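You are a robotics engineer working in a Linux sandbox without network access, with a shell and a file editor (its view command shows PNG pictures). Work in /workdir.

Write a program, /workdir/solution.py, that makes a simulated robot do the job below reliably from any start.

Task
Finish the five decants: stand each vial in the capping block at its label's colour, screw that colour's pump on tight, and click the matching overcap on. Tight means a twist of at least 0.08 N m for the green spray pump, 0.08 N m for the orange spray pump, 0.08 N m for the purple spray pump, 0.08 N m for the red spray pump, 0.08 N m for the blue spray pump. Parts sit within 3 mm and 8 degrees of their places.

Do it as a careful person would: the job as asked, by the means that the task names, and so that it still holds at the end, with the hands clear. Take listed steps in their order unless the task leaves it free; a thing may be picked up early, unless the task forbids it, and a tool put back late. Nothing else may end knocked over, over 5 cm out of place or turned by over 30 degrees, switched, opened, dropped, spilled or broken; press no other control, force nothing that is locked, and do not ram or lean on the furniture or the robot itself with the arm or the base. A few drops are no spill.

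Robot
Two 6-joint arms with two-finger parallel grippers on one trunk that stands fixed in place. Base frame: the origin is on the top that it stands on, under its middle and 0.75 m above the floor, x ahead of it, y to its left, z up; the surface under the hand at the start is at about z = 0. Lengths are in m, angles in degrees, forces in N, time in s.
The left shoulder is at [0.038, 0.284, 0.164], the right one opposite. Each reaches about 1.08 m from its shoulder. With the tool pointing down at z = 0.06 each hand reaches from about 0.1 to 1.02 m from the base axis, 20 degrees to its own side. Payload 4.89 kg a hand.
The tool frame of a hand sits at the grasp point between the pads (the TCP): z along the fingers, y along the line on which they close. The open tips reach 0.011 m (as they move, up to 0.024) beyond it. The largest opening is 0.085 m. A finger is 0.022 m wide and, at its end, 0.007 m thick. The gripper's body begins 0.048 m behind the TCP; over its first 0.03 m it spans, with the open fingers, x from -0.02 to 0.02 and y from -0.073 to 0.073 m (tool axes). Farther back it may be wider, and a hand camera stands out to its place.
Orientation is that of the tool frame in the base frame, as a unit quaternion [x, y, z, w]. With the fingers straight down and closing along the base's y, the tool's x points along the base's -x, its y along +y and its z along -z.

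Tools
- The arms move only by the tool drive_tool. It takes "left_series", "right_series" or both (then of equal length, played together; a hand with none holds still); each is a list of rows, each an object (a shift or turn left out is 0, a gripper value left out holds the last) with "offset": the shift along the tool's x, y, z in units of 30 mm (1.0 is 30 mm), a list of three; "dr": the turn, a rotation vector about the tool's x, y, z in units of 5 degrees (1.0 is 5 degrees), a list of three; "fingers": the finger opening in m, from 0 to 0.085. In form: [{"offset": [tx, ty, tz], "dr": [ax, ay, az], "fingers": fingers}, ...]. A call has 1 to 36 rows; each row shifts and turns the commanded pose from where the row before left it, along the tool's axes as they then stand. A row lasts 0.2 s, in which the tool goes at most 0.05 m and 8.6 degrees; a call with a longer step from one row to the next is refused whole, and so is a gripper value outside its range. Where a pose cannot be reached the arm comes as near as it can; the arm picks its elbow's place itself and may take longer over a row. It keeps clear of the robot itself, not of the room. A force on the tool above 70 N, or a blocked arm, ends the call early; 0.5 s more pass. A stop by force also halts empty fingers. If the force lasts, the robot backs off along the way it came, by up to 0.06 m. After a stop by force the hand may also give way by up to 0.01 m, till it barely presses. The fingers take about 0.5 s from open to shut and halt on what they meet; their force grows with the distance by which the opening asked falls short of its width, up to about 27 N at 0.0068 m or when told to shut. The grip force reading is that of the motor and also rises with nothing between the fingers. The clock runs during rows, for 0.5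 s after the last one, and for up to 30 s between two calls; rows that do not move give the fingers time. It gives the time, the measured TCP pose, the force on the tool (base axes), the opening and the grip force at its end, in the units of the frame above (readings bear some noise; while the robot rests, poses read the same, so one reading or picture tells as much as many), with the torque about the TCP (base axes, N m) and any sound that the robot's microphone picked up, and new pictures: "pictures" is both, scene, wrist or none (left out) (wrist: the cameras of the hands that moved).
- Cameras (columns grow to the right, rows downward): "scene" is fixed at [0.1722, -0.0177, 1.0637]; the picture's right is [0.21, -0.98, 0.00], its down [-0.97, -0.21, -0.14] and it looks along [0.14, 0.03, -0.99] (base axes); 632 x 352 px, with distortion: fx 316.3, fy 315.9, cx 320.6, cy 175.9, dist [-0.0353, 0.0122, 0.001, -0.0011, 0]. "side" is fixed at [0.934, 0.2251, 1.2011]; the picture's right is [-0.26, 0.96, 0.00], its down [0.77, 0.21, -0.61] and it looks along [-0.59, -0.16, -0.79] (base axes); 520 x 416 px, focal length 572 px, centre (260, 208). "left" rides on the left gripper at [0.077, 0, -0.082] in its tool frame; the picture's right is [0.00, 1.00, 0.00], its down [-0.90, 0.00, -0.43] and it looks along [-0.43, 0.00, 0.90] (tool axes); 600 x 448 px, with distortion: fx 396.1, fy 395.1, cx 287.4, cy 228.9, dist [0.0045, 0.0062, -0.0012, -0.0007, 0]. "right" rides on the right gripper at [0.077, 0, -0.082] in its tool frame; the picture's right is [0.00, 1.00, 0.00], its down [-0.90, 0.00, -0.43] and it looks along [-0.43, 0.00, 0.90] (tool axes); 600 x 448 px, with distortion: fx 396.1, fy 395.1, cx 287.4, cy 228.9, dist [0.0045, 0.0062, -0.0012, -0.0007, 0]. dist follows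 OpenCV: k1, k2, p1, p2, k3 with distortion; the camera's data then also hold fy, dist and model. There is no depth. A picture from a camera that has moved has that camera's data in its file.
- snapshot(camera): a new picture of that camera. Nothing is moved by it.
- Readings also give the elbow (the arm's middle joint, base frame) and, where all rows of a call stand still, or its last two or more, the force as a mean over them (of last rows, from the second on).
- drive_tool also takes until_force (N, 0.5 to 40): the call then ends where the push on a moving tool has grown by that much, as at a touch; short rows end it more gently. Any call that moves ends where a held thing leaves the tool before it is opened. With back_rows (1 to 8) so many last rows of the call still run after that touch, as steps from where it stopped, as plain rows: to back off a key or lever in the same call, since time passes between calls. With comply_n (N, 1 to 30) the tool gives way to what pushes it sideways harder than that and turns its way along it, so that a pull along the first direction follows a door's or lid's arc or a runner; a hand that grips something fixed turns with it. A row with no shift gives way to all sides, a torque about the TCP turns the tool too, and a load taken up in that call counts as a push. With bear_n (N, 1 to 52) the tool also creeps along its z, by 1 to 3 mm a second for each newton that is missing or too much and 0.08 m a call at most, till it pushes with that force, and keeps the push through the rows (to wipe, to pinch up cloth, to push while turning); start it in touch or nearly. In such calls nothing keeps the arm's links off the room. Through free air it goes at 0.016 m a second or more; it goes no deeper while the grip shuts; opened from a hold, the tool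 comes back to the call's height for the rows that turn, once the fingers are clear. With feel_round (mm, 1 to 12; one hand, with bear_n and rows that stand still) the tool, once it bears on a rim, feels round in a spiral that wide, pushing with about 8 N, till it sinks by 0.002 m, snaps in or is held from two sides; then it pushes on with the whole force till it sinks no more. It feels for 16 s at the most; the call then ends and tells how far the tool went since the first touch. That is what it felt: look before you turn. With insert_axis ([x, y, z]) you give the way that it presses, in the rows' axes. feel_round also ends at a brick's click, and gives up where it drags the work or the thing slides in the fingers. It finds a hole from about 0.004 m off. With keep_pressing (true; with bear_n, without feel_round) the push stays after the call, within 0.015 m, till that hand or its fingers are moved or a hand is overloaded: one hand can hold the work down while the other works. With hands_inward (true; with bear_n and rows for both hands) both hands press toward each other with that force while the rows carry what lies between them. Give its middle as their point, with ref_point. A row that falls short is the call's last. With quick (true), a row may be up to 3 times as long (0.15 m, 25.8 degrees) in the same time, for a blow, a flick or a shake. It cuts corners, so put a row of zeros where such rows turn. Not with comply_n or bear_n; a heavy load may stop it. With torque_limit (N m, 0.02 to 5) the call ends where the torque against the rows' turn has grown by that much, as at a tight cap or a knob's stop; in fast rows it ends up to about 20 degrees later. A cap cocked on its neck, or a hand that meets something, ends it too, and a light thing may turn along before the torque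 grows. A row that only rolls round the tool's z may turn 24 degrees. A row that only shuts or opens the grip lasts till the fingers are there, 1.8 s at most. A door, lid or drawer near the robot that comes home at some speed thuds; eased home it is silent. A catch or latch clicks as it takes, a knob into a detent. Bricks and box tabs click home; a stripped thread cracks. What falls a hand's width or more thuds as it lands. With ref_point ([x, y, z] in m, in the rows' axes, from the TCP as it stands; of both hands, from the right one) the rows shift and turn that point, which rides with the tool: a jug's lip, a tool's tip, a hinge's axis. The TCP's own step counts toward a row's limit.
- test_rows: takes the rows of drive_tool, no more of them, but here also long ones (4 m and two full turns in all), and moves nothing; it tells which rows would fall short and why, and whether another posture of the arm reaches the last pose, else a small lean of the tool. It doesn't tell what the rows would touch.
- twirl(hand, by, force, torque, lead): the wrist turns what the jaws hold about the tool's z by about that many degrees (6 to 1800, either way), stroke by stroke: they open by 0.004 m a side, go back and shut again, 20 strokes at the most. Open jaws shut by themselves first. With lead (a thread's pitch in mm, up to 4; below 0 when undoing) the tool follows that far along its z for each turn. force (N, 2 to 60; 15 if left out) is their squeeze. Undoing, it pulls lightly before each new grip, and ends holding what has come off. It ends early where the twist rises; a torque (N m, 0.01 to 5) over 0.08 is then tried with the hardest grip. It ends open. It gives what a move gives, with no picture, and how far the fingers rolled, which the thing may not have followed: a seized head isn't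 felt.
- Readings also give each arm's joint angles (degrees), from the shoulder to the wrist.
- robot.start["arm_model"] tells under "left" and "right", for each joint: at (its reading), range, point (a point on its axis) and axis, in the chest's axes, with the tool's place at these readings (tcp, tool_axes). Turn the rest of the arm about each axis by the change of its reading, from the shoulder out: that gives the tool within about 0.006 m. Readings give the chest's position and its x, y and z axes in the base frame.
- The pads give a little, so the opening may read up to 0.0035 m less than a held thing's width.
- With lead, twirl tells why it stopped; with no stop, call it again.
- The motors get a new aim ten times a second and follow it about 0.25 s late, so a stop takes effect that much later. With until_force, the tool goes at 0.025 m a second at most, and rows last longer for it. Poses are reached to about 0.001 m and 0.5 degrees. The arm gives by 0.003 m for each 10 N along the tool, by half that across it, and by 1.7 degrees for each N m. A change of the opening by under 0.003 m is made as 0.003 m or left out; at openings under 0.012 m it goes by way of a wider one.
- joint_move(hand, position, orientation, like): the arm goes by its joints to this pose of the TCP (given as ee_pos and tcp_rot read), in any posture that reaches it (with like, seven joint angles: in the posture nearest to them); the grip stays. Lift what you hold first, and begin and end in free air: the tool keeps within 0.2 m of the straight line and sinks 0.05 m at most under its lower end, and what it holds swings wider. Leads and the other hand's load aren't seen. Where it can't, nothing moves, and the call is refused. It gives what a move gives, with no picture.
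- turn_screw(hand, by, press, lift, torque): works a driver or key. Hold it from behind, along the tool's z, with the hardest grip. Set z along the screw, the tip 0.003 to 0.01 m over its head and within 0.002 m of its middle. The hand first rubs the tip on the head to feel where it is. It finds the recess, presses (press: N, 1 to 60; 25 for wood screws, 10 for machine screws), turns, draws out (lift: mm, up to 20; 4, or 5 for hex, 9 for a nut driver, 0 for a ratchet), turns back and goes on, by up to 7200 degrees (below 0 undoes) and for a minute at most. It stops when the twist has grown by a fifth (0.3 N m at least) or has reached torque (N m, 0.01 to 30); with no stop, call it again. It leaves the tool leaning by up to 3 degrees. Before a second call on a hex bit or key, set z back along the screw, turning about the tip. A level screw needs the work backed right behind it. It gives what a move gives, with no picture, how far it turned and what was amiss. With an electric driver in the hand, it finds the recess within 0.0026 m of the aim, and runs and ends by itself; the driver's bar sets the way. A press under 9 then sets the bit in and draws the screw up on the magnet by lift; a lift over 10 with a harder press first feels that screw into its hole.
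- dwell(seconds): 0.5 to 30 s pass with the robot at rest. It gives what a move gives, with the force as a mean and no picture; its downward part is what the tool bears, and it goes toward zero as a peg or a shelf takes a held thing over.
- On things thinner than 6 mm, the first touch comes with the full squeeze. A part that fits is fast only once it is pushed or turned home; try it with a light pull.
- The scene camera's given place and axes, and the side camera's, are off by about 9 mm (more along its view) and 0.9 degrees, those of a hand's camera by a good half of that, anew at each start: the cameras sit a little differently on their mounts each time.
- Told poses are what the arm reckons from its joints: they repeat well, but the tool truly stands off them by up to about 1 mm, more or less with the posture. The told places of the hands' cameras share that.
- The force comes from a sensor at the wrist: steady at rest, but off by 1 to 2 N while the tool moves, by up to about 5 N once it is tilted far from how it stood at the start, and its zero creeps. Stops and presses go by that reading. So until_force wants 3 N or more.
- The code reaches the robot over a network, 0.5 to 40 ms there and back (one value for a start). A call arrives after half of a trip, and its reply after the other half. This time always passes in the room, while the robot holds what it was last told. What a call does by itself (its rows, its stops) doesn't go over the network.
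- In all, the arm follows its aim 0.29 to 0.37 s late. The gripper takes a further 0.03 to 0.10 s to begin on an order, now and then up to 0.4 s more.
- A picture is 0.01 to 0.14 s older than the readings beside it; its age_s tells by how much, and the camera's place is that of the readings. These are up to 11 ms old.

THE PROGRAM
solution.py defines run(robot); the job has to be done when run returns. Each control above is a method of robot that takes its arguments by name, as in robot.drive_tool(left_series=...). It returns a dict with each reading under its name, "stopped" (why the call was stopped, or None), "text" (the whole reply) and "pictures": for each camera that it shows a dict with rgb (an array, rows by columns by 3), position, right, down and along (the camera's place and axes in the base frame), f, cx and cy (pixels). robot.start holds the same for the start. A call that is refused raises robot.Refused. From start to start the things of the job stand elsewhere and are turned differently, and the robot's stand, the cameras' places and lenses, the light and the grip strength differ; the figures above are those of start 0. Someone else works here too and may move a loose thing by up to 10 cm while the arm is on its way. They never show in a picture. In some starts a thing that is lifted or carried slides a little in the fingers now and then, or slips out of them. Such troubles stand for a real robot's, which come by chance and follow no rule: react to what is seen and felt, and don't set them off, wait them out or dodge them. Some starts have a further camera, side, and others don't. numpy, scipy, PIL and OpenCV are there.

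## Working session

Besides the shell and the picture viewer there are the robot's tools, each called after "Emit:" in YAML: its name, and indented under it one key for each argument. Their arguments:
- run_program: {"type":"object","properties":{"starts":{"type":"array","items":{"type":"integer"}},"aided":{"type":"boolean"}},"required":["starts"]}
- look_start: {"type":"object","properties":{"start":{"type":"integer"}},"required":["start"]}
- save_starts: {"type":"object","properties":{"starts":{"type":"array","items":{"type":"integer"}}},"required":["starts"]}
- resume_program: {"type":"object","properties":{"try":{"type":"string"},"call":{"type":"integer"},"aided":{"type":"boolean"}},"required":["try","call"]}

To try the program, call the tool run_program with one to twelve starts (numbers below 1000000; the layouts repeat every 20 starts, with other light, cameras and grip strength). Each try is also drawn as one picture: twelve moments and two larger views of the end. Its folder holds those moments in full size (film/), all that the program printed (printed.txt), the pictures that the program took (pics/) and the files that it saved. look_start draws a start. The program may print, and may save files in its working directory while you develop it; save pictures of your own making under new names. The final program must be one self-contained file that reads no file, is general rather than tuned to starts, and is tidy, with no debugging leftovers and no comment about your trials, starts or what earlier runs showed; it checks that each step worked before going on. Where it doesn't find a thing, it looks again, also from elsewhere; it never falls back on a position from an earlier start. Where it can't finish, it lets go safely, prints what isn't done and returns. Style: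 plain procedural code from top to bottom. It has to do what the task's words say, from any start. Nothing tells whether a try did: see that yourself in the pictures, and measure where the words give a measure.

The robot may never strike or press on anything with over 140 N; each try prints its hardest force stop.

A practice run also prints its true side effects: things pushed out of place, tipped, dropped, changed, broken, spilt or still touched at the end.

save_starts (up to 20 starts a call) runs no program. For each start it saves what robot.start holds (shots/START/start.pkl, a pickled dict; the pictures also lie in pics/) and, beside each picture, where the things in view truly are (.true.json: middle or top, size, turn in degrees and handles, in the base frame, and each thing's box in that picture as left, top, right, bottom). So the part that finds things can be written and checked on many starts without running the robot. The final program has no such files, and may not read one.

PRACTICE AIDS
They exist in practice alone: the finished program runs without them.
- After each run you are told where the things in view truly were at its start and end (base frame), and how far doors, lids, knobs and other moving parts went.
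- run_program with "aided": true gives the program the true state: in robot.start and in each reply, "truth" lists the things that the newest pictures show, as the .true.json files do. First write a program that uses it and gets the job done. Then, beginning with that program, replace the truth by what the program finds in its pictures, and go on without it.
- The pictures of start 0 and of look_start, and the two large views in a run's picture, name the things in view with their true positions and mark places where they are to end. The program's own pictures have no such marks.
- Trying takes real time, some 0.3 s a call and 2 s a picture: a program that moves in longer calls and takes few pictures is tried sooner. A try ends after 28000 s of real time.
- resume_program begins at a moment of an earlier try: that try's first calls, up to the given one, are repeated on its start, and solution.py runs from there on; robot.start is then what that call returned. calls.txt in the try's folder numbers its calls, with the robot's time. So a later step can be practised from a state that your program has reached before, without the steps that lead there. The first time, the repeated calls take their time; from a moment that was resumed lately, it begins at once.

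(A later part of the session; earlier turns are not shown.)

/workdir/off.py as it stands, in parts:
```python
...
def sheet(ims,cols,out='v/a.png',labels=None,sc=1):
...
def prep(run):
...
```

```bash
cd /workdir; sed -n '/pic held vial orange/,/pic after vial orange/p' runs/013_start3/log.txt | cut -c1-140; python - <<'E'
from off import *
R=prep('13.3'); ims=[np.array(Image.open(r['file']).convert('RGB'))[150:420,150:450] for r in R if r['tag'] in('held vial orange','lifted vial orange','held cap red','hover cap red')]
sheet(ims,4,sc=1.4)
E
```

```text
#94 pic held vial orange
#95 80s drive  [277.6,284.5,164.4] yaw=266.0 z=[1.0,14.9] F=[-0.4,0.4,0.2] Tz=0.0 w=20.6  
#96 pic lifted vial orange
      T amber decant vial [278, 286, 122] -94.0 2 rel[0.4, 1.5, -42.4]
#100 82s drive  [237.4,133.4,165.2] yaw=263.1 z=[1.6,14.8] F=[-0.4,0.7,0.4] Tz=-0.04 w=20.6  
#101 pic over orange
      T amber decant vial [238, 134, 123] -97.0 2 rel[0.6, 0.6, -42.2]
   >> block [-0.36  0.11 -0.44 -0.04]
#102 84s drive  [237.2,133.4,100.6] yaw=263.2 z=[2.0,14.5] F=[-2.0,-1.0,2.5] Tz=0.01 w=20.6  
#103 pic near vial orange
      T amber decant vial [238, 134, 58] -97.0 2 rel[0.8, 0.6, -42.6]
#104 86s drive {'until_force': 5} [237.0,133.6,81.9] yaw=263.1 z=[1.8,14.4] F=[-1.1,-0.2,1.3] Tz=-0.02 w=20.6 stopped in row 8 (right hand):
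#105 87s drive  [238.0,133.6,81.7] yaw=263.1 z=[1.8,14.4] F=[-0.3,0.4,0.8] Tz=0.02 w=36.0  
#106 88s drive  [238.0,133.6,139.6] yaw=263.1 z=[1.8,14.8] F=[-0.7,0.3,0.5] Tz=-0.01 w=36.0  
#107 pic after vial orange
```

View /workdir/v/a.png

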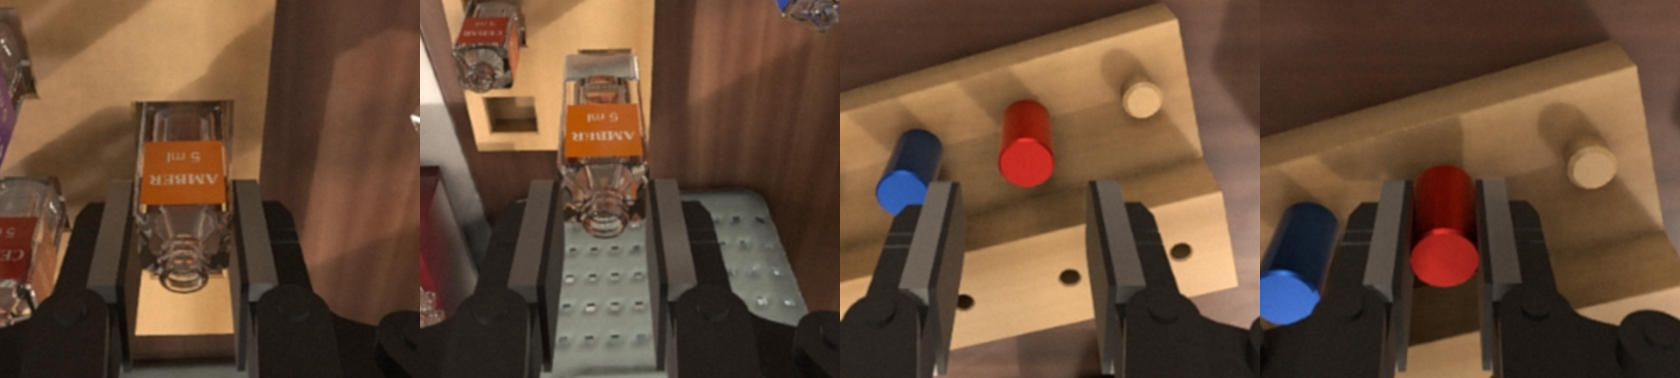

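```bash
cd /workdir && ls && wc -l src/* && cat build.sh && cat src/a_head.py src/b_motion.py
```

```text
build.sh
cal0_left.pkl
cal0_right.pkl
cam0.py
common_truth.py
fk.py
grid.py
lib0.py
mont.py
off.py
pics
runs
shots
solution.py
src
start0
t1.py
t10.py
t2.py
t3.py
t4.py
t5.py
t6.py
t7.py
t8.py
t9.py
v
   47 src/a_head.py
  138 src/b_motion.py
  105 src/c_camera.py
  180 src/d_block.py
   48 src/dev.py
  124 src/e_parts.py
  147 src/z_aided.py
   15 src/z_exp.py
  804 total
#!/bin/sh
# build.sh MAIN [final]
cd /workdir
if [ "$2" = final ]; then cat src/[a-y]_*.py src/$1.py > solution.py; else cat src/[a-y]_*.py src/$1.py src/dev.py > solution.py; fi
python -c "import solution"
"""Finish five decants: vials into the capping block, pumps screwed tight, overcaps clicked on.

The right hand does the work and finds everything with its own camera; the left arm is folded
out of its way. A pose is [x, y, z, yaw, tilt]: yaw is the heading of the tool's x axis (the
camera's side) and a negative tilt leans the hand toward that side.
"""
from itertools import combinations
from types import SimpleNamespace

import cv2
import numpy as np
from scipy.optimize import least_squares
from scipy.spatial.transform import Rotation

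COLOURS = ('green', 'orange', 'purple', 'red', 'blue')
# Each colour is a region bounded by lines p * log(R/G) + q * log(G/B) > r.
COLOUR_BOUNDS = {'green': ((-0.95, 0.3, 0.14), (0, 1, 0.15)),
                 'orange': ((0, 1, 0.55), (1, 0, 0.33), (-0.65, 0.75, 0.05)),
                 'purple': ((0, -1, 0.1), (1, 0, 0.13), (-0.4, -0.9, 0.0)),
                 'red': ((1, 0, 0.52), (0.55, -0.83, 0.0), (0, 1, -0.12)),
                 'blue': ((0, -1, 0.12), (-1, 0, -0.11))}

# The parts, measured up from a vial's foot, a pump's collar and an overcap's rim.
VIAL_HALF, VIAL_HEIGHT = 0.0105, 0.055
LABEL = (0.0091, 0.0240, 0.0436)  # half width, lower and upper edge
SECTIONS = {'pump': ((0.0064, 0.0, 0.0102), (0.0055, 0.0102, 0.0145), (0.0046, 0.0145, 0.024)),
            'overcap': ((0.0079, 0.0, 0.0262), (0.0072, 0.0262, 0.027))}  # radius, from, to

# The capping block: a row of pockets with a coloured patch on either side of each.
BLOCK_TOP, POCKET_FLOOR, PITCH = 0.032, 0.012, 0.043
PATCH_OFFSET, PATCH_HALF = 0.0225, (0.016, 0.00625)

CAMERA_MOUNT = np.array([0.077, 0.0, -0.082])
# Place along the block, yaw, tilt and distance of each view that the camera is calibrated from.
CALIBRATION_VIEWS = ((-0.07, 130, 0, 0.24), (0.08, 170, -10, 0.25), (-0.08, 200, 10, 0.22),
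                     (0.08, 240, 10, 0.21), (-0.08, 270, -10, 0.23), (0.07, 310, 0, 0.21),
                     (-0.06, 360, 8, 0.23), (0.0, 270, 0, 0.21))
TRAVEL_Z = 0.165
FINGERTIPS = 0.0234
UP = np.array([0.0, 0.0, 1.0])

rig = SimpleNamespace()


class Trouble(Exception):
    """A step did not come off."""


# ---------------------------------------------------------------- moving

def attitude(pose):
    return Rotation.from_euler('ZXY', [pose[3], 180, pose[4]], degrees=True)


def wrap(angle, period=360):
    return (angle + period / 2) % period - period / 2


def heading(yaw):
    return np.array([np.cos(np.radians(yaw)), np.sin(np.radians(yaw)), 0.0])


def tool_frame(hand='right'):
    return np.array(rig.reply[hand + '_ee_pos']), Rotation.from_quat(rig.reply[hand + '_tcp_rot'])


def tool_pose():
    """The measured pose; its yaw counts whole turns as the wrist does."""
    place, turn = tool_frame()
    _, across, along = turn.as_matrix().T
    yaw = np.degrees(np.arctan2(across[1], across[0])) + 90
    joints = rig.reply['right_joint angles']
    wrist = 180 + joints[0] - joints[6]
    tilt = np.degrees(np.arctan2(along @ heading(yaw), -along[2]))
    return np.array([*place, wrist + wrap(yaw - wrist), tilt])


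def raised(pose, z):
    return np.array([pose[0], pose[1], z, pose[3], pose[4]])


def way(start, stops, step=0.04, turn=8.0):
    """Poses, one a row, along straight legs through the stops; each leg eases in and out."""
    poses = []
    for stop in stops:
        leg = np.asarray(stop, float) - start
        size = max(np.linalg.norm(leg[:3]) / step, np.linalg.norm(leg[3:]) / turn)
        count = int(np.ceil(size)) + (size > 1)
        shares = np.ones(max(count, 1))
        shares[[0, -1]] = 0.5
        poses += [start + leg * share for share in np.cumsum(shares) / shares.sum()]
        start = start + leg
    return poses


def rows_through(frame, poses):
    place, turn = frame
    rows = []
    for pose in poses:
        next_place, next_turn = pose[:3], attitude(pose)
        rows.append({'offset': (turn.inv().apply(next_place - place) / 0.03).tolist(),
                     'dr': ((turn.inv() * next_turn).as_rotvec(degrees=True) / 5).tolist()})
        place, turn = next_place, next_turn
    return rows


def reachable(stops):
    poses = way(rig.pose, stops, step=0.2, turn=60.0)
    rows = rows_through(rig.aim, poses)
    return 'every row is in reach' in rig.robot.test_rows(right_series=rows)['text']


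def take_reading(reply):
    """Carry on from where the tool is found to be."""
    rig.reply = reply
    rig.aim, rig.pose = tool_frame(), tool_pose()
    return reply


def drive(poses, fingers=None, rest=0, **options):
    """Play the poses, keeping track of the pose that the arm was last told."""
    rows = rows_through(rig.aim, poses) + [{} for _ in range(rest)]
    if fingers is not None:
        rows[0]['fingers'] = fingers
    for first in range(0, len(rows), 36):
        rig.reply = rig.robot.drive_tool(right_series=rows[first:first + 36], **options)
        if rig.reply['stopped'] or 'out of reach' in rig.reply['text'] or 'bear_n' in options:
            return take_reading(rig.reply)
    if poses:
        rig.pose = np.array(poses[-1])
        rig.aim = rig.pose[:3], attitude(rig.pose)
    return rig.reply


def move(*stops, step=0.04, fingers=None, rest=0):
    """Go through free air, and take the drift out of the tracked aim on arrival."""
    reply = drive(way(rig.pose, stops, step), fingers, rest)
    place, turn = tool_frame()
    if reply['stopped'] or np.linalg.norm(place - stops[-1][:3]) > 0.006:
        take_reading(reply)
        raise Trouble('the hand did not get through: %s' % (reply['stopped'] or 'out of reach'))
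    slack = (rig.aim[1].inv() * turn).as_rotvec()
    rig.aim = (rig.aim[0] + 0.4 * (place - rig.aim[0]),
               rig.aim[1] * Rotation.from_rotvec(0.4 * slack))


def route(goal):
    """Stops that lead to the goal over the top of everything, or None."""
    for height in (TRAVEL_Z, TRAVEL_Z + 0.07):
        here = raised(rig.pose, max(height, rig.pose[2]))
        there = raised(goal, max(height, goal[2]))
        detour = (here + there) / 2
        detour[0], detour[2] = max(detour[0], 0.27), max(detour[2], 0.22)
        for stops in ([here, there, goal], [here, detour, there, goal]):
            if reachable(stops):
                return stops
    return None


def travel(goal, fingers=None):
    stops = route(goal)
    if stops is None:
        raise Trouble('no way to %s' % np.round(goal, 3))
    move(*stops, fingers=fingers, rest=1)


def set_fingers(opening):
    return drive([], opening, rest=1)['right_grip_width']


def lower(z, force, step=0.003):
    """Go straight down to z or to a touch; tells whether it touched."""
    reply = drive(way(rig.pose, [raised(rig.pose, z)], step), until_force=force)
    return bool(reply['stopped'])


def make_room():
    """Raise both hands over the clutter and fold the left arm up and away."""
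    move(raised(rig.pose, max(rig.pose[2], 0.33)))
    start = np.array([*rig.reply['left_ee_pos'], 180, 0])
    stops = [raised(start, 0.42), [0.5, 0.25, 0.45, 180, 0], [0.33, 0.15, 0.70, 155, -80]]
    rows = rows_through(tool_frame('left'), way(start, stops))
    for first in range(0, len(rows), 36):
        rig.reply = rig.robot.drive_tool(left_series=rows[first:first + 36])
```

```bash
cd /workdir && cat src/c_camera.py src/d_block.py
```

```text
# ---------------------------------------------------------------- the hand camera

def camera_view(picture):
    """A picture with the camera's nominal place and axes at that moment."""
    left, _, right = np.linalg.svd(np.stack([picture[k] for k in ('right', 'down', 'along')], 1))
    place, turn = tool_frame()
    lens = np.array([[picture['f'], 0, picture['cx']],
                     [0, picture.get('fy', picture['f']), picture['cy']], [0, 0, 1]])
    return SimpleNamespace(rgb=np.asarray(picture['rgb'], 'f4'), colours={}, lens=lens,
                           dist=np.array(picture.get('dist', np.zeros(5)), float),
                           place=place + turn.apply(CAMERA_MOUNT), axes=left @ right,
                           tcp=place, turn=turn)


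def remounted(view, mount):
    """The view with the camera shifted and turned on its mount."""
    return SimpleNamespace(**{**vars(view), 'place': view.place + view.axes @ mount[:3],
                              'axes': view.axes @ cv2.Rodrigues(mount[3:6])[0]})


def look():
    return remounted(camera_view(rig.robot.snapshot(camera='right')['pictures']['right']),
                     rig.mount)


def viewpoint(target, yaw, tilt, distance):
    """The pose from which the camera sees the target just above the fingers."""
    pose = np.array([0, 0, 0, yaw, tilt], float)
    sight = np.array([-0.30, 0, 0.954])
    pose[:3] = target - attitude(pose).apply(CAMERA_MOUNT + distance * sight)
    return pose


def project(view, points):
    local = (points - view.place) @ view.axes
    x, y = (local[..., i] / np.maximum(local[..., 2], 1e-3) for i in (0, 1))
    k1, k2, p1, p2 = view.dist[:4]
    r2 = np.minimum(x * x + y * y, 2.0)
    gain = 1 + k1 * r2 + k2 * r2 * r2
    bent = np.stack([x * gain + 2 * p1 * x * y + p2 * (r2 + 2 * x * x),
                     y * gain + 2 * p2 * x * y + p1 * (r2 + 2 * y * y)], -1)
    return bent * view.lens.diagonal()[:2] + view.lens[:2, 2]


def on_level(view, pixels, z):
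    """Where the rays through these pixels meet the level z."""
    flat = cv2.undistortPoints(np.array(pixels, float).reshape(-1, 1, 2), view.lens, view.dist)
    rays = np.c_[flat[:, 0], np.ones(len(flat))] @ view.axes.T
    return view.place + rays * (z - view.place[2]) / np.minimum(rays[:, 2:], -0.05)


def sample(image, pixels):
    grid = pixels.reshape(len(pixels), -1, 2).astype('f4')
    values = cv2.remap(image, grid, None, cv2.INTER_LINEAR, borderMode=cv2.BORDER_REPLICATE)
    return values.reshape(pixels.shape[:-1] + image.shape[2:])


def in_frame(view, pixels, margin=6):
    size = np.array(view.rgb.shape[1::-1])
    return ((pixels > margin) & (pixels < size - margin)).all(-1)


def tints(rgb):
    logs = np.log(rgb + 6)
    return logs[..., :2] - logs[..., 1:]


def evidence(view, colour):
    """How much each pixel looks like the colour, from -1 to 1."""
    if colour not in view.colours:
        tint = tints(cv2.GaussianBlur(view.rgb, (0, 0), 0.7)) - rig.cast
        margin = np.min([tint @ np.float32([p, q]) - r for p, q, r in COLOUR_BOUNDS[colour]], 0)
        view.colours[colour] = np.tanh(margin / 0.12).astype('f4')
    return view.colours[colour]


def blobs(view, colour):
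    mask = cv2.morphologyEx((evidence(view, colour) > 0).astype('u1'), cv2.MORPH_OPEN,
                            np.ones((3, 3), 'u1'))
    outlines = cv2.findContours(mask, cv2.RETR_EXTERNAL, cv2.CHAIN_APPROX_NONE)[0]
    return [outline[:, 0] for outline in outlines if cv2.contourArea(outline) > 20]


def find_edges(view, colour, points, normals, tangents, reach):
    """Where the colour ends across each edge point: pixels, pixel normals and which are clear."""
    pixels = project(view, points)
    along = project(view, points + 1e-4 * tangents) - pixels
    along /= np.linalg.norm(along, axis=1, keepdims=True) + 1e-12
    across = along[:, ::-1] * [1, -1]
    across *= np.sign(((project(view, points + 1e-4 * normals) - pixels) * across).sum(1))[:, None]
    steps = np.arange(-reach - 2, reach + 2.01, 0.25)
    grid = (pixels[:, None, None] + steps[:, None, None] * across[:, None, None]
            + np.arange(-1, 2)[:, None] * along[:, None, None])
    shade = sample(view.rgb, grid).mean(2)
    likeness = sample(evidence(view, colour), grid).mean(2)
    gate = np.clip(0.2 + likeness[:, :-16] - likeness[:, 16:], 0, 1)
    change = np.linalg.norm(shade[:, 5:-11] - shade[:, 11:-5], axis=2) * gate
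    peak, strength = change.argmax(1), change.max(1)
    weight = np.clip(change - 0.5 * strength[:, None], 0, None)
    weight *= abs(np.arange(change.shape[1]) - peak[:, None]) < 8
    shift = weight @ steps[8:-8] / (weight.sum(1) + 1e-9)
    clear = (strength > 3) & in_frame(view, pixels) & (peak > 0) & (peak < change.shape[1] - 1)
    return pixels + shift[:, None] * across, across, clear


# ---------------------------------------------------------------- the capping block

def on_block(block, points):
    """Block coordinates to the base frame; a block is [x, y, z of its top, yaw]."""
    return Rotation.from_euler('z', block[3], degrees=True).apply(points) + block[:3]


def pocket(colour):
    return on_block(rig.block, [(rig.order.index(colour) - 2) * PITCH, 0, 0])


def patch_blobs(view):
    """Colour, pixel and place of whatever has a patch's colour and about its size."""
    found = []
    for colour in COLOURS:
        for outline in blobs(view, colour):
            flat = on_level(view, outline, BLOCK_TOP)[:, :2].astype('f4')
            middle, sides, _ = cv2.minAreaRect(flat * 1000)
            if 8 < min(sides) < 17 and 24 < max(sides) < 39:
                found.append((colour, np.array(middle) / 1000))
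    return found


def read_block(view):
    """The block's rough pose and the order of its colours, if all of it is in view."""
    found = patch_blobs(view)
    pockets = [(a[0], (a[1] + b[1]) / 2) for a, b in combinations(found, 2) if a[0] == b[0]
               and abs(np.linalg.norm(a[1] - b[1]) / (2 * PATCH_OFFSET) - 1) < 0.15]
    for (_, first), (_, last) in combinations(pockets, 2):
        if abs(np.linalg.norm(last - first) / (4 * PITCH) - 1) > 0.1:
            continue
        order = [colour for spot in np.linspace(first, last, 5) for colour, middle in pockets
                 if np.linalg.norm(middle - spot) < 0.008]
        if sorted(order) == sorted(COLOURS):
            yaw = np.degrees(np.arctan2(*(last - first)[::-1]))
            return np.array([*(first + last) / 2, BLOCK_TOP, yaw]), order
    return None


def patch_middles():
    return [(colour, np.array([(k - 2) * PITCH, side * PATCH_OFFSET, 0]))
            for k, colour in enumerate(rig.order) for side in (-1, 1)]


def spot_block(view):
    """The block's rough pose from any three or more of its patches, or None."""
    pairs = [(local, seen) for other, seen in patch_blobs(view)
             for colour, local in patch_middles() if other == colour]
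    if len(pairs) < 3:
        return None
    local = np.array([complex(*p[0][:2]) for p in pairs])
    seen = np.array([complex(*p[1]) for p in pairs])
    best = np.zeros(len(pairs), bool)
    for i, j in combinations(range(len(pairs)), 2):
        if local[i] != local[j]:
            spin = (seen[i] - seen[j]) / (local[i] - local[j])
            agree = abs(seen[i] + spin * (local - local[i]) - seen) < 0.005
            if abs(abs(spin) - 1) < 0.1 and agree.sum() > best.sum():
                best = agree
    if best.sum() < 3:
        return None
    local, seen = local[best], seen[best]
    spin = np.vdot(local - local.mean(), seen - seen.mean())
    middle = seen.mean() - spin / abs(spin) * local.mean()
    return np.array([middle.real, middle.imag, BLOCK_TOP, np.angle(spin, deg=True)])


def rectangle_edges(middle, axes, halves, counts):
    """Points along a rectangle's four edges, with their outward normals and tangents."""
    return [(middle + side * axes[i] * halves[i] + share * axes[1 - i] * halves[1 - i],
             side * axes[i], axes[1 - i])
            for i in (0, 1) for side in (-1, 1) for share in np.linspace(-0.75, 0.75, counts[i])]


def block_edges(view, block, reach):
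    """The patch edges that show in the view: block points, pixels and pixel normals."""
    turn = Rotation.from_euler('z', block[3], degrees=True)
    found = []
    for colour, middle in patch_middles():
        points, normals, tangents = np.stack(rectangle_edges(middle, np.eye(3), PATCH_HALF, (3, 7)), 1)
        pixels, across, clear = find_edges(view, colour, on_block(block, points),
                                           turn.apply(normals), turn.apply(tangents), reach)
        found.append((points[clear], pixels[clear], across[clear]))
    return [np.concatenate(column) for column in zip(*found)]


def edge_errors(view, block, edges):
    points, pixels, across = edges
    return ((project(view, on_block(block, points)) - pixels) * across).sum(1)


def fit_block(view, block):
    """The block's pose refined on its patch edges, or None if too few of them agree."""
    for reach in (6, 3):
        edges = block_edges(view, block, reach)
        if len(edges[0]) < 20:
            return None
        fit = least_squares(lambda b: np.r_[edge_errors(view, b, edges), (b[2] - BLOCK_TOP) / 5e-4],
                            block, loss='cauchy', f_scale=0.5, x_scale=[1e-3, 1e-3, 1e-3, 1])
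        block = fit.x
    return block if (abs(fit.fun) < 0.7).sum() >= max(20, 0.55 * len(fit.fun)) else None


def block_in(view):
    """The block's pose in this view, wherever it may have got to, or None."""
    rough = spot_block(view)
    return fit_block(view, rig.block if rough is None else rough)


def solve_mount(views):
    """The camera's shift and turn on its mount that make the views agree on the block."""
    blocks = [spot_block(view) for view in views]
    blocks = [None if b is None else fit_loosely(v, b) for v, b in zip(views, blocks)]
    used = [(view, block) for view, block in zip(views, blocks) if block is not None]
    if len(used) < 4:
        return None
    edges = [block_edges(remounted(view, fit[:6]), fit[6:], 3) for view, fit in used]

    def errors(x):
        return np.concatenate([edge_errors(remounted(view, x[:6]), x[6:], found)
                               for (view, _), found in zip(used, edges)]
                              + [(x[8:9] - BLOCK_TOP) / 1e-4])

    fit = least_squares(errors, np.r_[np.zeros(6), used[-1][1][6:]], loss='soft_l1', f_scale=0.5,
                        x_scale=[1e-3] * 9 + [0.3])
    return fit.x if np.percentile(abs(fit.fun), 80) < 1.2 else None


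def fit_loosely(view, block):
    """Mount and block together from one view: enough to tell where its patch edges lie."""
    x = np.r_[np.zeros(6), block]
    for reach in (7, 4):
        edges = block_edges(remounted(view, x[:6]), x[6:], reach)
        if len(edges[0]) < 40:
            return None
        x = least_squares(lambda y: np.r_[edge_errors(remounted(view, y[:6]), y[6:], edges),
                                          y[:6] / 0.02, (y[8] - BLOCK_TOP) / 0.01],
                          x, loss='soft_l1', f_scale=0.5, x_scale=[1e-3] * 9 + [0.3]).x
    return x


def colour_cast(views):
    """The tint that the camera gives to the grey between the pockets."""
    grey = on_block(rig.block, [[x * PITCH, y, 0] for x in (-1.5, -0.5, 0.5, 1.5)
                                for y in (-0.02, 0, 0.02)])
    shades = np.concatenate([sample(view.rgb, project(view, grey))[in_frame(view, project(view, grey))]
                             for view in views])
    return np.median(tints(shades[np.argsort(shades.max(1))[:len(shades) // 2]]), 0)


def find_block():
    """Look along the desk from above until the whole block shows."""
    for distance in (0.34, 0.42):
        for y in (0.1, 0.0, 0.22, -0.12):
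            travel(viewpoint(np.array([0.22, y, BLOCK_TOP]), 180, 10, distance), fingers=0.085)
            found = read_block(look())
            if found:
                return found
    raise Trouble('the capping block is not to be seen')


def calibrate():
    """Find the block, and from all round it learn how the camera sits on its mount."""
    for _ in range(3):
        rig.mount, rig.cast = np.zeros(6), np.zeros(2, 'f4')
        rig.block, rig.order = find_block()
        views = []
        for along, yaw, tilt, distance in CALIBRATION_VIEWS:
            pose = viewpoint(on_block(rig.block, [along, 0, 0]), yaw, tilt, distance)
            if route(pose):
                travel(pose)
                views.append(look())
        solved = solve_mount(views)
        if solved is not None:
            rig.mount, rig.block = solved[:6], solved[6:]
            rig.cast = colour_cast([remounted(view, rig.mount) for view in views])
            return
    raise Trouble('the views of the capping block do not agree')
```

```bash
cd /workdir && cat src/e_parts.py src/dev.py off.py
```

```text
# ---------------------------------------------------------------- vials, pumps and overcaps

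def part_at(kind, colour, place, turn):
    return SimpleNamespace(kind=kind, colour=colour, place=np.array(place, float), turn=turn)


def coloured_middle(kind):
    return UP * (np.mean(LABEL[1:]) if kind == 'vial' else SECTIONS[kind][-1][2] / 2)


def surface(kind):
    """Points on a part's coloured faces, with normals as long as the area they stand for."""
    cells = []
    if kind == 'vial':
        half, low, high = LABEL
        shares = np.linspace(-0.83, 0.83, 6)
        for out in map(heading, (0, 90, 180, 270)):
            cells += [(out * VIAL_HALF + np.cross(UP, out) * half * a + UP * (high - low) / 2 * b
                       + coloured_middle(kind), out) for a in shares for b in shares]
        return np.stack(cells, 1)
    outs = [heading(angle) for angle in range(0, 360, 30)]
    for radius, low, high in SECTIONS[kind]:
        count = int(np.ceil((high - low) / 0.004))
        for z in low + (np.arange(count) + 0.5) * (high - low) / count:
            cells += [(out * radius + UP * z, out * radius * (high - low) / count / 2) for out in outs]
    for (radius, *ends), side in ((SECTIONS[kind][0], 0), (SECTIONS[kind][-1], 1)):
        cells += [(out * radius * share + UP * ends[side], UP * (2 * side - 1) * radius ** 2 / 8)
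                  for out in outs for share in (0.5, 0.87)]
    return np.stack(cells, 1)


def outline(kind, eye):
    """Points, normals and tangents of the edges where a part's colour ends, seen from the eye."""
    edges = []
    if kind == 'vial':
        half, low, high = LABEL
        for out in map(heading, (0, 90, 180, 270)):
            middle = out * VIAL_HALF + coloured_middle(kind)
            if (eye - middle) @ out > 0.25 * np.linalg.norm(eye - middle):
                edges += rectangle_edges(middle, (np.cross(UP, out), UP), (half, (high - low) / 2),
                                         (6, 8))
        return np.stack(edges, 1) if edges else np.zeros((3, 0, 3))
    bearing = np.degrees(np.arctan2(eye[1], eye[0]))
    for radius, low, high in SECTIONS[kind]:
        for out in map(heading, bearing + np.arange(0, 360, 12)):
            edges += [(out * radius + UP * z, out + UP * side, np.cross(UP, out))
                      for z, side in ((low, -1), (high, 1))]
        spread = np.degrees(np.arccos(min(radius / np.hypot(*eye[:2]), 1)))
        for out in map(heading, (bearing - spread, bearing + spread)):
            edges += [(out * radius + UP * z, out, UP) for z in np.arange(low + 0.001, high, 0.002)]
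    points, outs, tangents = np.stack(edges, 1)
    normals = np.cross(tangents, points - eye)
    normals *= (np.sign((normals * outs).sum(1)) / np.linalg.norm(normals, axis=1))[:, None]
    rays = points + 0.0003 * normals - eye
    nearest = -(rays[:, :2] @ eye[:2]) / (rays[:, :2] ** 2).sum(1)
    free = np.ones(len(rays), bool)
    for radius, low, high in SECTIONS[kind]:
        ends = np.sort((np.array([[low], [high]]) - eye[2]) / (rays[:, 2] + 1e-12), 0)
        free &= np.hypot(*(eye[:2] + np.clip(nearest, *ends)[:, None] * rays[:, :2]).T) > radius
    return points[free], normals[free], tangents[free]


def likeness(views, part, places, turns):
    """For many poses at once, how much of the part's colour lies where its faces would show."""
    points, normals = surface(part.kind)
    spins = turns.as_matrix().transpose(0, 2, 1)
    points, normals = points @ spins + places[:, None], normals @ spins
    total = np.zeros(len(places))
    for view in views:
        area = np.clip(((view.place - points) * normals).sum(2), 0, None)
        pixels = project(view, points)
        seen = sample(evidence(view, part.colour), pixels) * in_frame(view, pixels, 0)
        total += (area * seen).sum(1) / area.sum(1).mean()
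    return total / len(views)


def search(views, part, frame, spread, tries=500):
    """The best match near the part's pose; spread is in m and degrees along the frame's axes."""
    random = np.random.default_rng(0)
    middle = coloured_middle(part.kind)
    steps = random.uniform(-1, 1, (tries, 6))
    for scale in np.geomspace(0.25, 0.02, 8):
        turns = Rotation.from_rotvec(frame.apply(steps[:, 3:] * spread[3:]), degrees=True) * part.turn
        places = (part.place + part.turn.apply(middle) + frame.apply(steps[:, :3] * spread[:3])
                  - turns.apply(middle))
        ranks = np.argsort(-likeness(views, part, places, turns))
        steps = steps[random.choice(ranks[:tries // 12], 250)] + random.normal(0, scale, (250, 6))
        steps = np.clip(steps, -1, 1)
    return part_at(part.kind, part.colour, places[ranks[0]], turns[ranks[0]])


def refine(views, part, prior, frame, trust):
    """Fit the part's outline to the pictures, trusting the prior pose to so many m and degrees.

    The result's support is the share of its outline that the pictures bear out.
    """
    def posed(x):
        return (prior.place + frame.apply(x[:3] * trust[:3]),
                Rotation.from_rotvec(frame.apply(x[3:] * trust[3:]), degrees=True) * prior.turn)

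    def errors(x):
        place, turn = posed(x)
        return np.concatenate([((project(view, turn.apply(points) + place) - pixels) * across).sum(1)
                               for view, points, pixels, across in found] + [x])

    place, turn = part.place, part.turn
    x = np.r_[frame.inv().apply(place - prior.place),
              frame.inv().apply((turn * prior.turn.inv()).as_rotvec(degrees=True))] / trust
    for reach in (4, 3, 2):
        found, expected = [], 0
        for view in views:
            points, normals, tangents = outline(part.kind, turn.inv().apply(view.place - place))
            if len(points):
                pixels, across, clear = find_edges(view, part.colour, turn.apply(points) + place,
                                                   turn.apply(normals), turn.apply(tangents), reach)
                found.append((view, points[clear], pixels[clear], across[clear]))
                expected += in_frame(view, pixels).sum()
        x = least_squares(errors, x, loss='soft_l1', f_scale=0.5, x_scale='jac', max_nfev=15).x
        place, turn = posed(x)
    fitted = part_at(part.kind, part.colour, place, turn)
    fitted.support = (abs(errors(x)[:-6]) < 0.9).sum() / max(expected, 25)
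    return fitted



# ================= development wrapper (not part of the final program)
import pickle as _pickle, time as _time, traceback as _tb
DEV = SimpleNamespace(n=0, truth={}, tag='', recs=[], log=None, shown={})
def note(*a): print('   >>', *a, file=DEV.log, flush=True)
def tag(t): DEV.tag = t
def _truth(r):
    for t in r.get('truth', []):
        DEV.truth[t['name']] = t
        key = (tuple(t['centre']), t['yaw'], t['tilt'])
        old = DEV.shown.get(t['name'])
        if old is None or np.abs(np.subtract(old[0], key[0])).max() > 0.0011 or abs(old[2] - key[2]) > 1 or abs(wrap(old[1] - key[1])) > 2:
            DEV.shown[t['name']] = key
            rel = ''
            if DEV.n and np.linalg.norm(np.array(t['centre']) - rig.reply['right_ee_pos']) < 0.05:
                rel = 'rel' + str(np.round((np.array(t['centre']) - rig.reply['right_ee_pos']) * 1e3, 1).tolist())
            print('      T', t['name'], np.round(np.array(t['centre']) * 1e3).astype(int).tolist(), t['yaw'], t['tilt'], rel, file=DEV.log)
class _Proxy:
    def __init__(s, robot): s._r = robot; s.start = robot.start; s.Refused = robot.Refused
    def __getattr__(s, name):
        fn = getattr(s._r, name)
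        def call(**k):
            r = fn(**k); DEV.n += 1
            if name == 'test_rows':
                if 'every row' not in r['text']: print(f"#{DEV.n} test", r['text'][:170].replace('\n', ' '), file=DEV.log)
            elif name == 'snapshot':
                print(f"#{DEV.n} pic {DEV.tag}", file=DEV.log); _truth(r)
                p = {a: b for a, b in r['pictures'][k['camera']].items() if a != 'rgb'}
                DEV.recs.append(dict(n=DEV.n, tag=DEV.tag, pic=p, reply={a: b for a, b in rig.reply.items() if a.startswith('right_')}, truth=r.get('truth'),
                                     mount=getattr(rig, 'mount', None), cast=getattr(rig, 'cast', None), block=getattr(rig, 'block', None), order=getattr(rig, 'order', None)))
                DEV.tag = ''
            else:
                M = Rotation.from_quat(r['right_tcp_rot']).as_matrix()
                extra = [l for l in r['text'].split('\n') if not l.startswith(('left_', 'right_', 'chest', 'clock', 'stopped')) and 'joints allow' not in l]
                opts = {a: b for a, b in k.items() if 'series' not in a and a != 'hand'}
                print(f"#{DEV.n} {r['clock']:.0f}s {name[:5]} {opts or ''} {np.round(np.array(r['right_ee_pos']) * 1e3, 1).tolist()} yaw={np.degrees(np.arctan2(M[1, 0], M[0, 0])) % 360:.1f} z={np.round(np.degrees(M[:2, 2]), 1).tolist()} F={r['right_ft_force']} Tz={r['right_wrist_torque'][2]} w={r['right_grip_width'] * 1e3:.1f} {r['stopped'] or ''} {extra or ''}".replace(', ', ','), file=DEV.log, flush=True)
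            return r
        return call
_run = run
def run(robot):
    DEV.log = open('log.txt', 'w'); t0 = _time.time(); _truth(robot.start)
    try:
        _run(_Proxy(robot))
    except Exception:
        print(_tb.format_exc()[-700:]); note(_tb.format_exc())
    finally:
        _pickle.dump(DEV.recs, open('recs.pkl', 'wb')); note('real time', round(_time.time() - t0), 'cpu', round(_time.process_time()))
import glob,pickle,os,sys,numpy as np,cv2
from PIL import Image,ImageDraw
import solution as S
from solution import *
np.set_printoptions(precision=2,suppress=True,linewidth=170)
if os.path.exists("v/a.png"): os.remove("v/a.png")
VN=dict(zip(COLOURS,('citrus','amber','violet','cedar','marine')))
def tname(kind,c): return {'vial':VN[c]+' decant vial','pump':c+' spray pump','cap':c+' overcap'}[kind]
def rdir(run): return glob.glob("runs/%03d_start%s"%(int(str(run).split(".")[0]),str(run).split(".")[1] if "." in str(run) else "*"))[0]
def recs(run):
    d=rdir(run); R=pickle.load(open(d+'/recs.pkl','rb'))
    fs=sorted((f for f in glob.glob(d+'/pics/*.png') if not os.path.basename(f).startswith('000')),key=lambda f:int(os.path.basename(f).split('_')[0]))
    assert len(fs)>=len(R),(len(fs),len(R))
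    fs=fs[len(fs)-len(R):]
    last=None
    for r,f in zip(R[::-1],fs[::-1]):
        r['file']=f; r["run"]=run
        r['T']={t['name']:t for t in (r['truth'] or [])}
    return R
def view(r,mount=None):
    rig.reply=r['reply']; rig.order=r['order']; rig.block=r['block']
    rig.mount=r['mount'] if mount is None else mount
    v=camera_view({**r['pic'],'rgb':np.array(Image.open(r['file']).convert('RGB'))})
    return remounted(v,rig.mount)
def sheet(ims,cols,out='v/a.png',labels=None,sc=1):
    ims=[Image.fromarray(np.ascontiguousarray(i)) for i in ims]
    ims=[i.resize((int(i.width*sc),int(i.height*sc)),Image.BICUBIC) for i in ims]
    w=max(i.width for i in ims);h=max(i.height for i in ims)
    W=Image.new('RGB',(w*cols,h*((len(ims)+cols-1)//cols)))
    for k,im in enumerate(ims):
        if labels: ImageDraw.Draw(im).text((3,3),str(labels[k]),fill=(255,255,0))
        W.paste(im,((k%cols)*w,(k//cols)*h))
    W.save(out)
_cal={}
def prep(run):
    R=recs(run); f=rdir(run)+'/cal.pkl'
    if R[-1].get('cast') is None:
        if not os.path.exists(f):
            for r in R: r['order']=R[-1]['order']
            rig.cast=np.zeros(2,'f4')
            use=[r for r in R[1:] if r['tag']=='' and r['n']<40] + ([r for r in R if r['n'] in(68,168,45)] if str(run)=='12' else [])
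            x=solve_mount([view(r,np.zeros(6)) for r in use]); rig.block=x[6:]
            vs=[view(r,x[:6]) for r in use]; rig.block=x[6:]; pickle.dump((x,colour_cast(vs)),open(f,'wb'))
        x,cast=pickle.load(open(f,'rb'))
        for r in R: r['mount']=x[:6]; r['order']=R[-1]['order']; r['cast']=cast
    rig.cast=R[-1]['cast']
    return R
KIND={'vial':'vial','pump':'pump','cap':'overcap','overcap':'overcap'}
def tpart(r,kind,c):
    t=r['T'].get(tname('cap' if kind=='overcap' else kind,c))
    if t is None: return None
    z=t['centre'][2]+{'vial':-0.0275,'pump':0.0043,'overcap':-0.0135}[kind]
    p=part_at(kind,c,[*t['centre'][:2],z],Rotation.from_euler('z',t['yaw'],degrees=True)); p.tilt=t['tilt']; return p
def overlay(v,p,sc=4,half=45,gamma=0.7):
    c=project(v,p.place+p.turn.apply(coloured_middle(p.kind))).round().astype(int)
    im=cv2.warpAffine(v.rgb,np.array([[sc,0,-(c[0]-half)*sc],[0,sc,-(c[1]-half)*sc]],float),(2*half*sc,2*half*sc),flags=cv2.INTER_CUBIC)
    im=(255*(np.clip(im,0,255)/255)**gamma).astype('u1')
    P,N,T=outline(p.kind,p.turn.inv().apply(v.place-p.place))
    if len(P):
        W=p.turn.apply(P)+p.place; px,_,ok=find_edges(v,p.colour,W,p.turn.apply(N),p.turn.apply(T),2)
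        for q in project(v,W): cv2.circle(im,tuple(((q-c+half)*sc).round().astype(int).tolist()),1,(0,255,255),-1)
        for q in px[ok]: cv2.circle(im,tuple(((q-c+half)*sc).round().astype(int).tolist()),1,(255,255,255),-1)
    return im
I=Rotation.identity()
if __name__=='__main__':
    # off.py cols scale crop|- run:n,n,n ...
    cols,sc,crop=int(sys.argv[1]),float(sys.argv[2]),sys.argv[3]; ims=[];lab=[]
    for a in sys.argv[4:]:
        run,ns=a.split(':'); R=recs(run)
        for n in ns.split(','):
            for r in R:
                if (n.isdigit() and r['n']==int(n)) or (not n.isdigit() and n.replace('_',' ') in r['tag']):
                    im=Image.open(r['file']).convert('RGB')
                    if crop!='-': im=im.crop(tuple(map(int,crop.split(','))))
                    ims.append(np.array(im)); lab.append(f"{run}#{r['n']} {r['tag']}")
    sheet(ims,cols,labels=lab,sc=sc)
```

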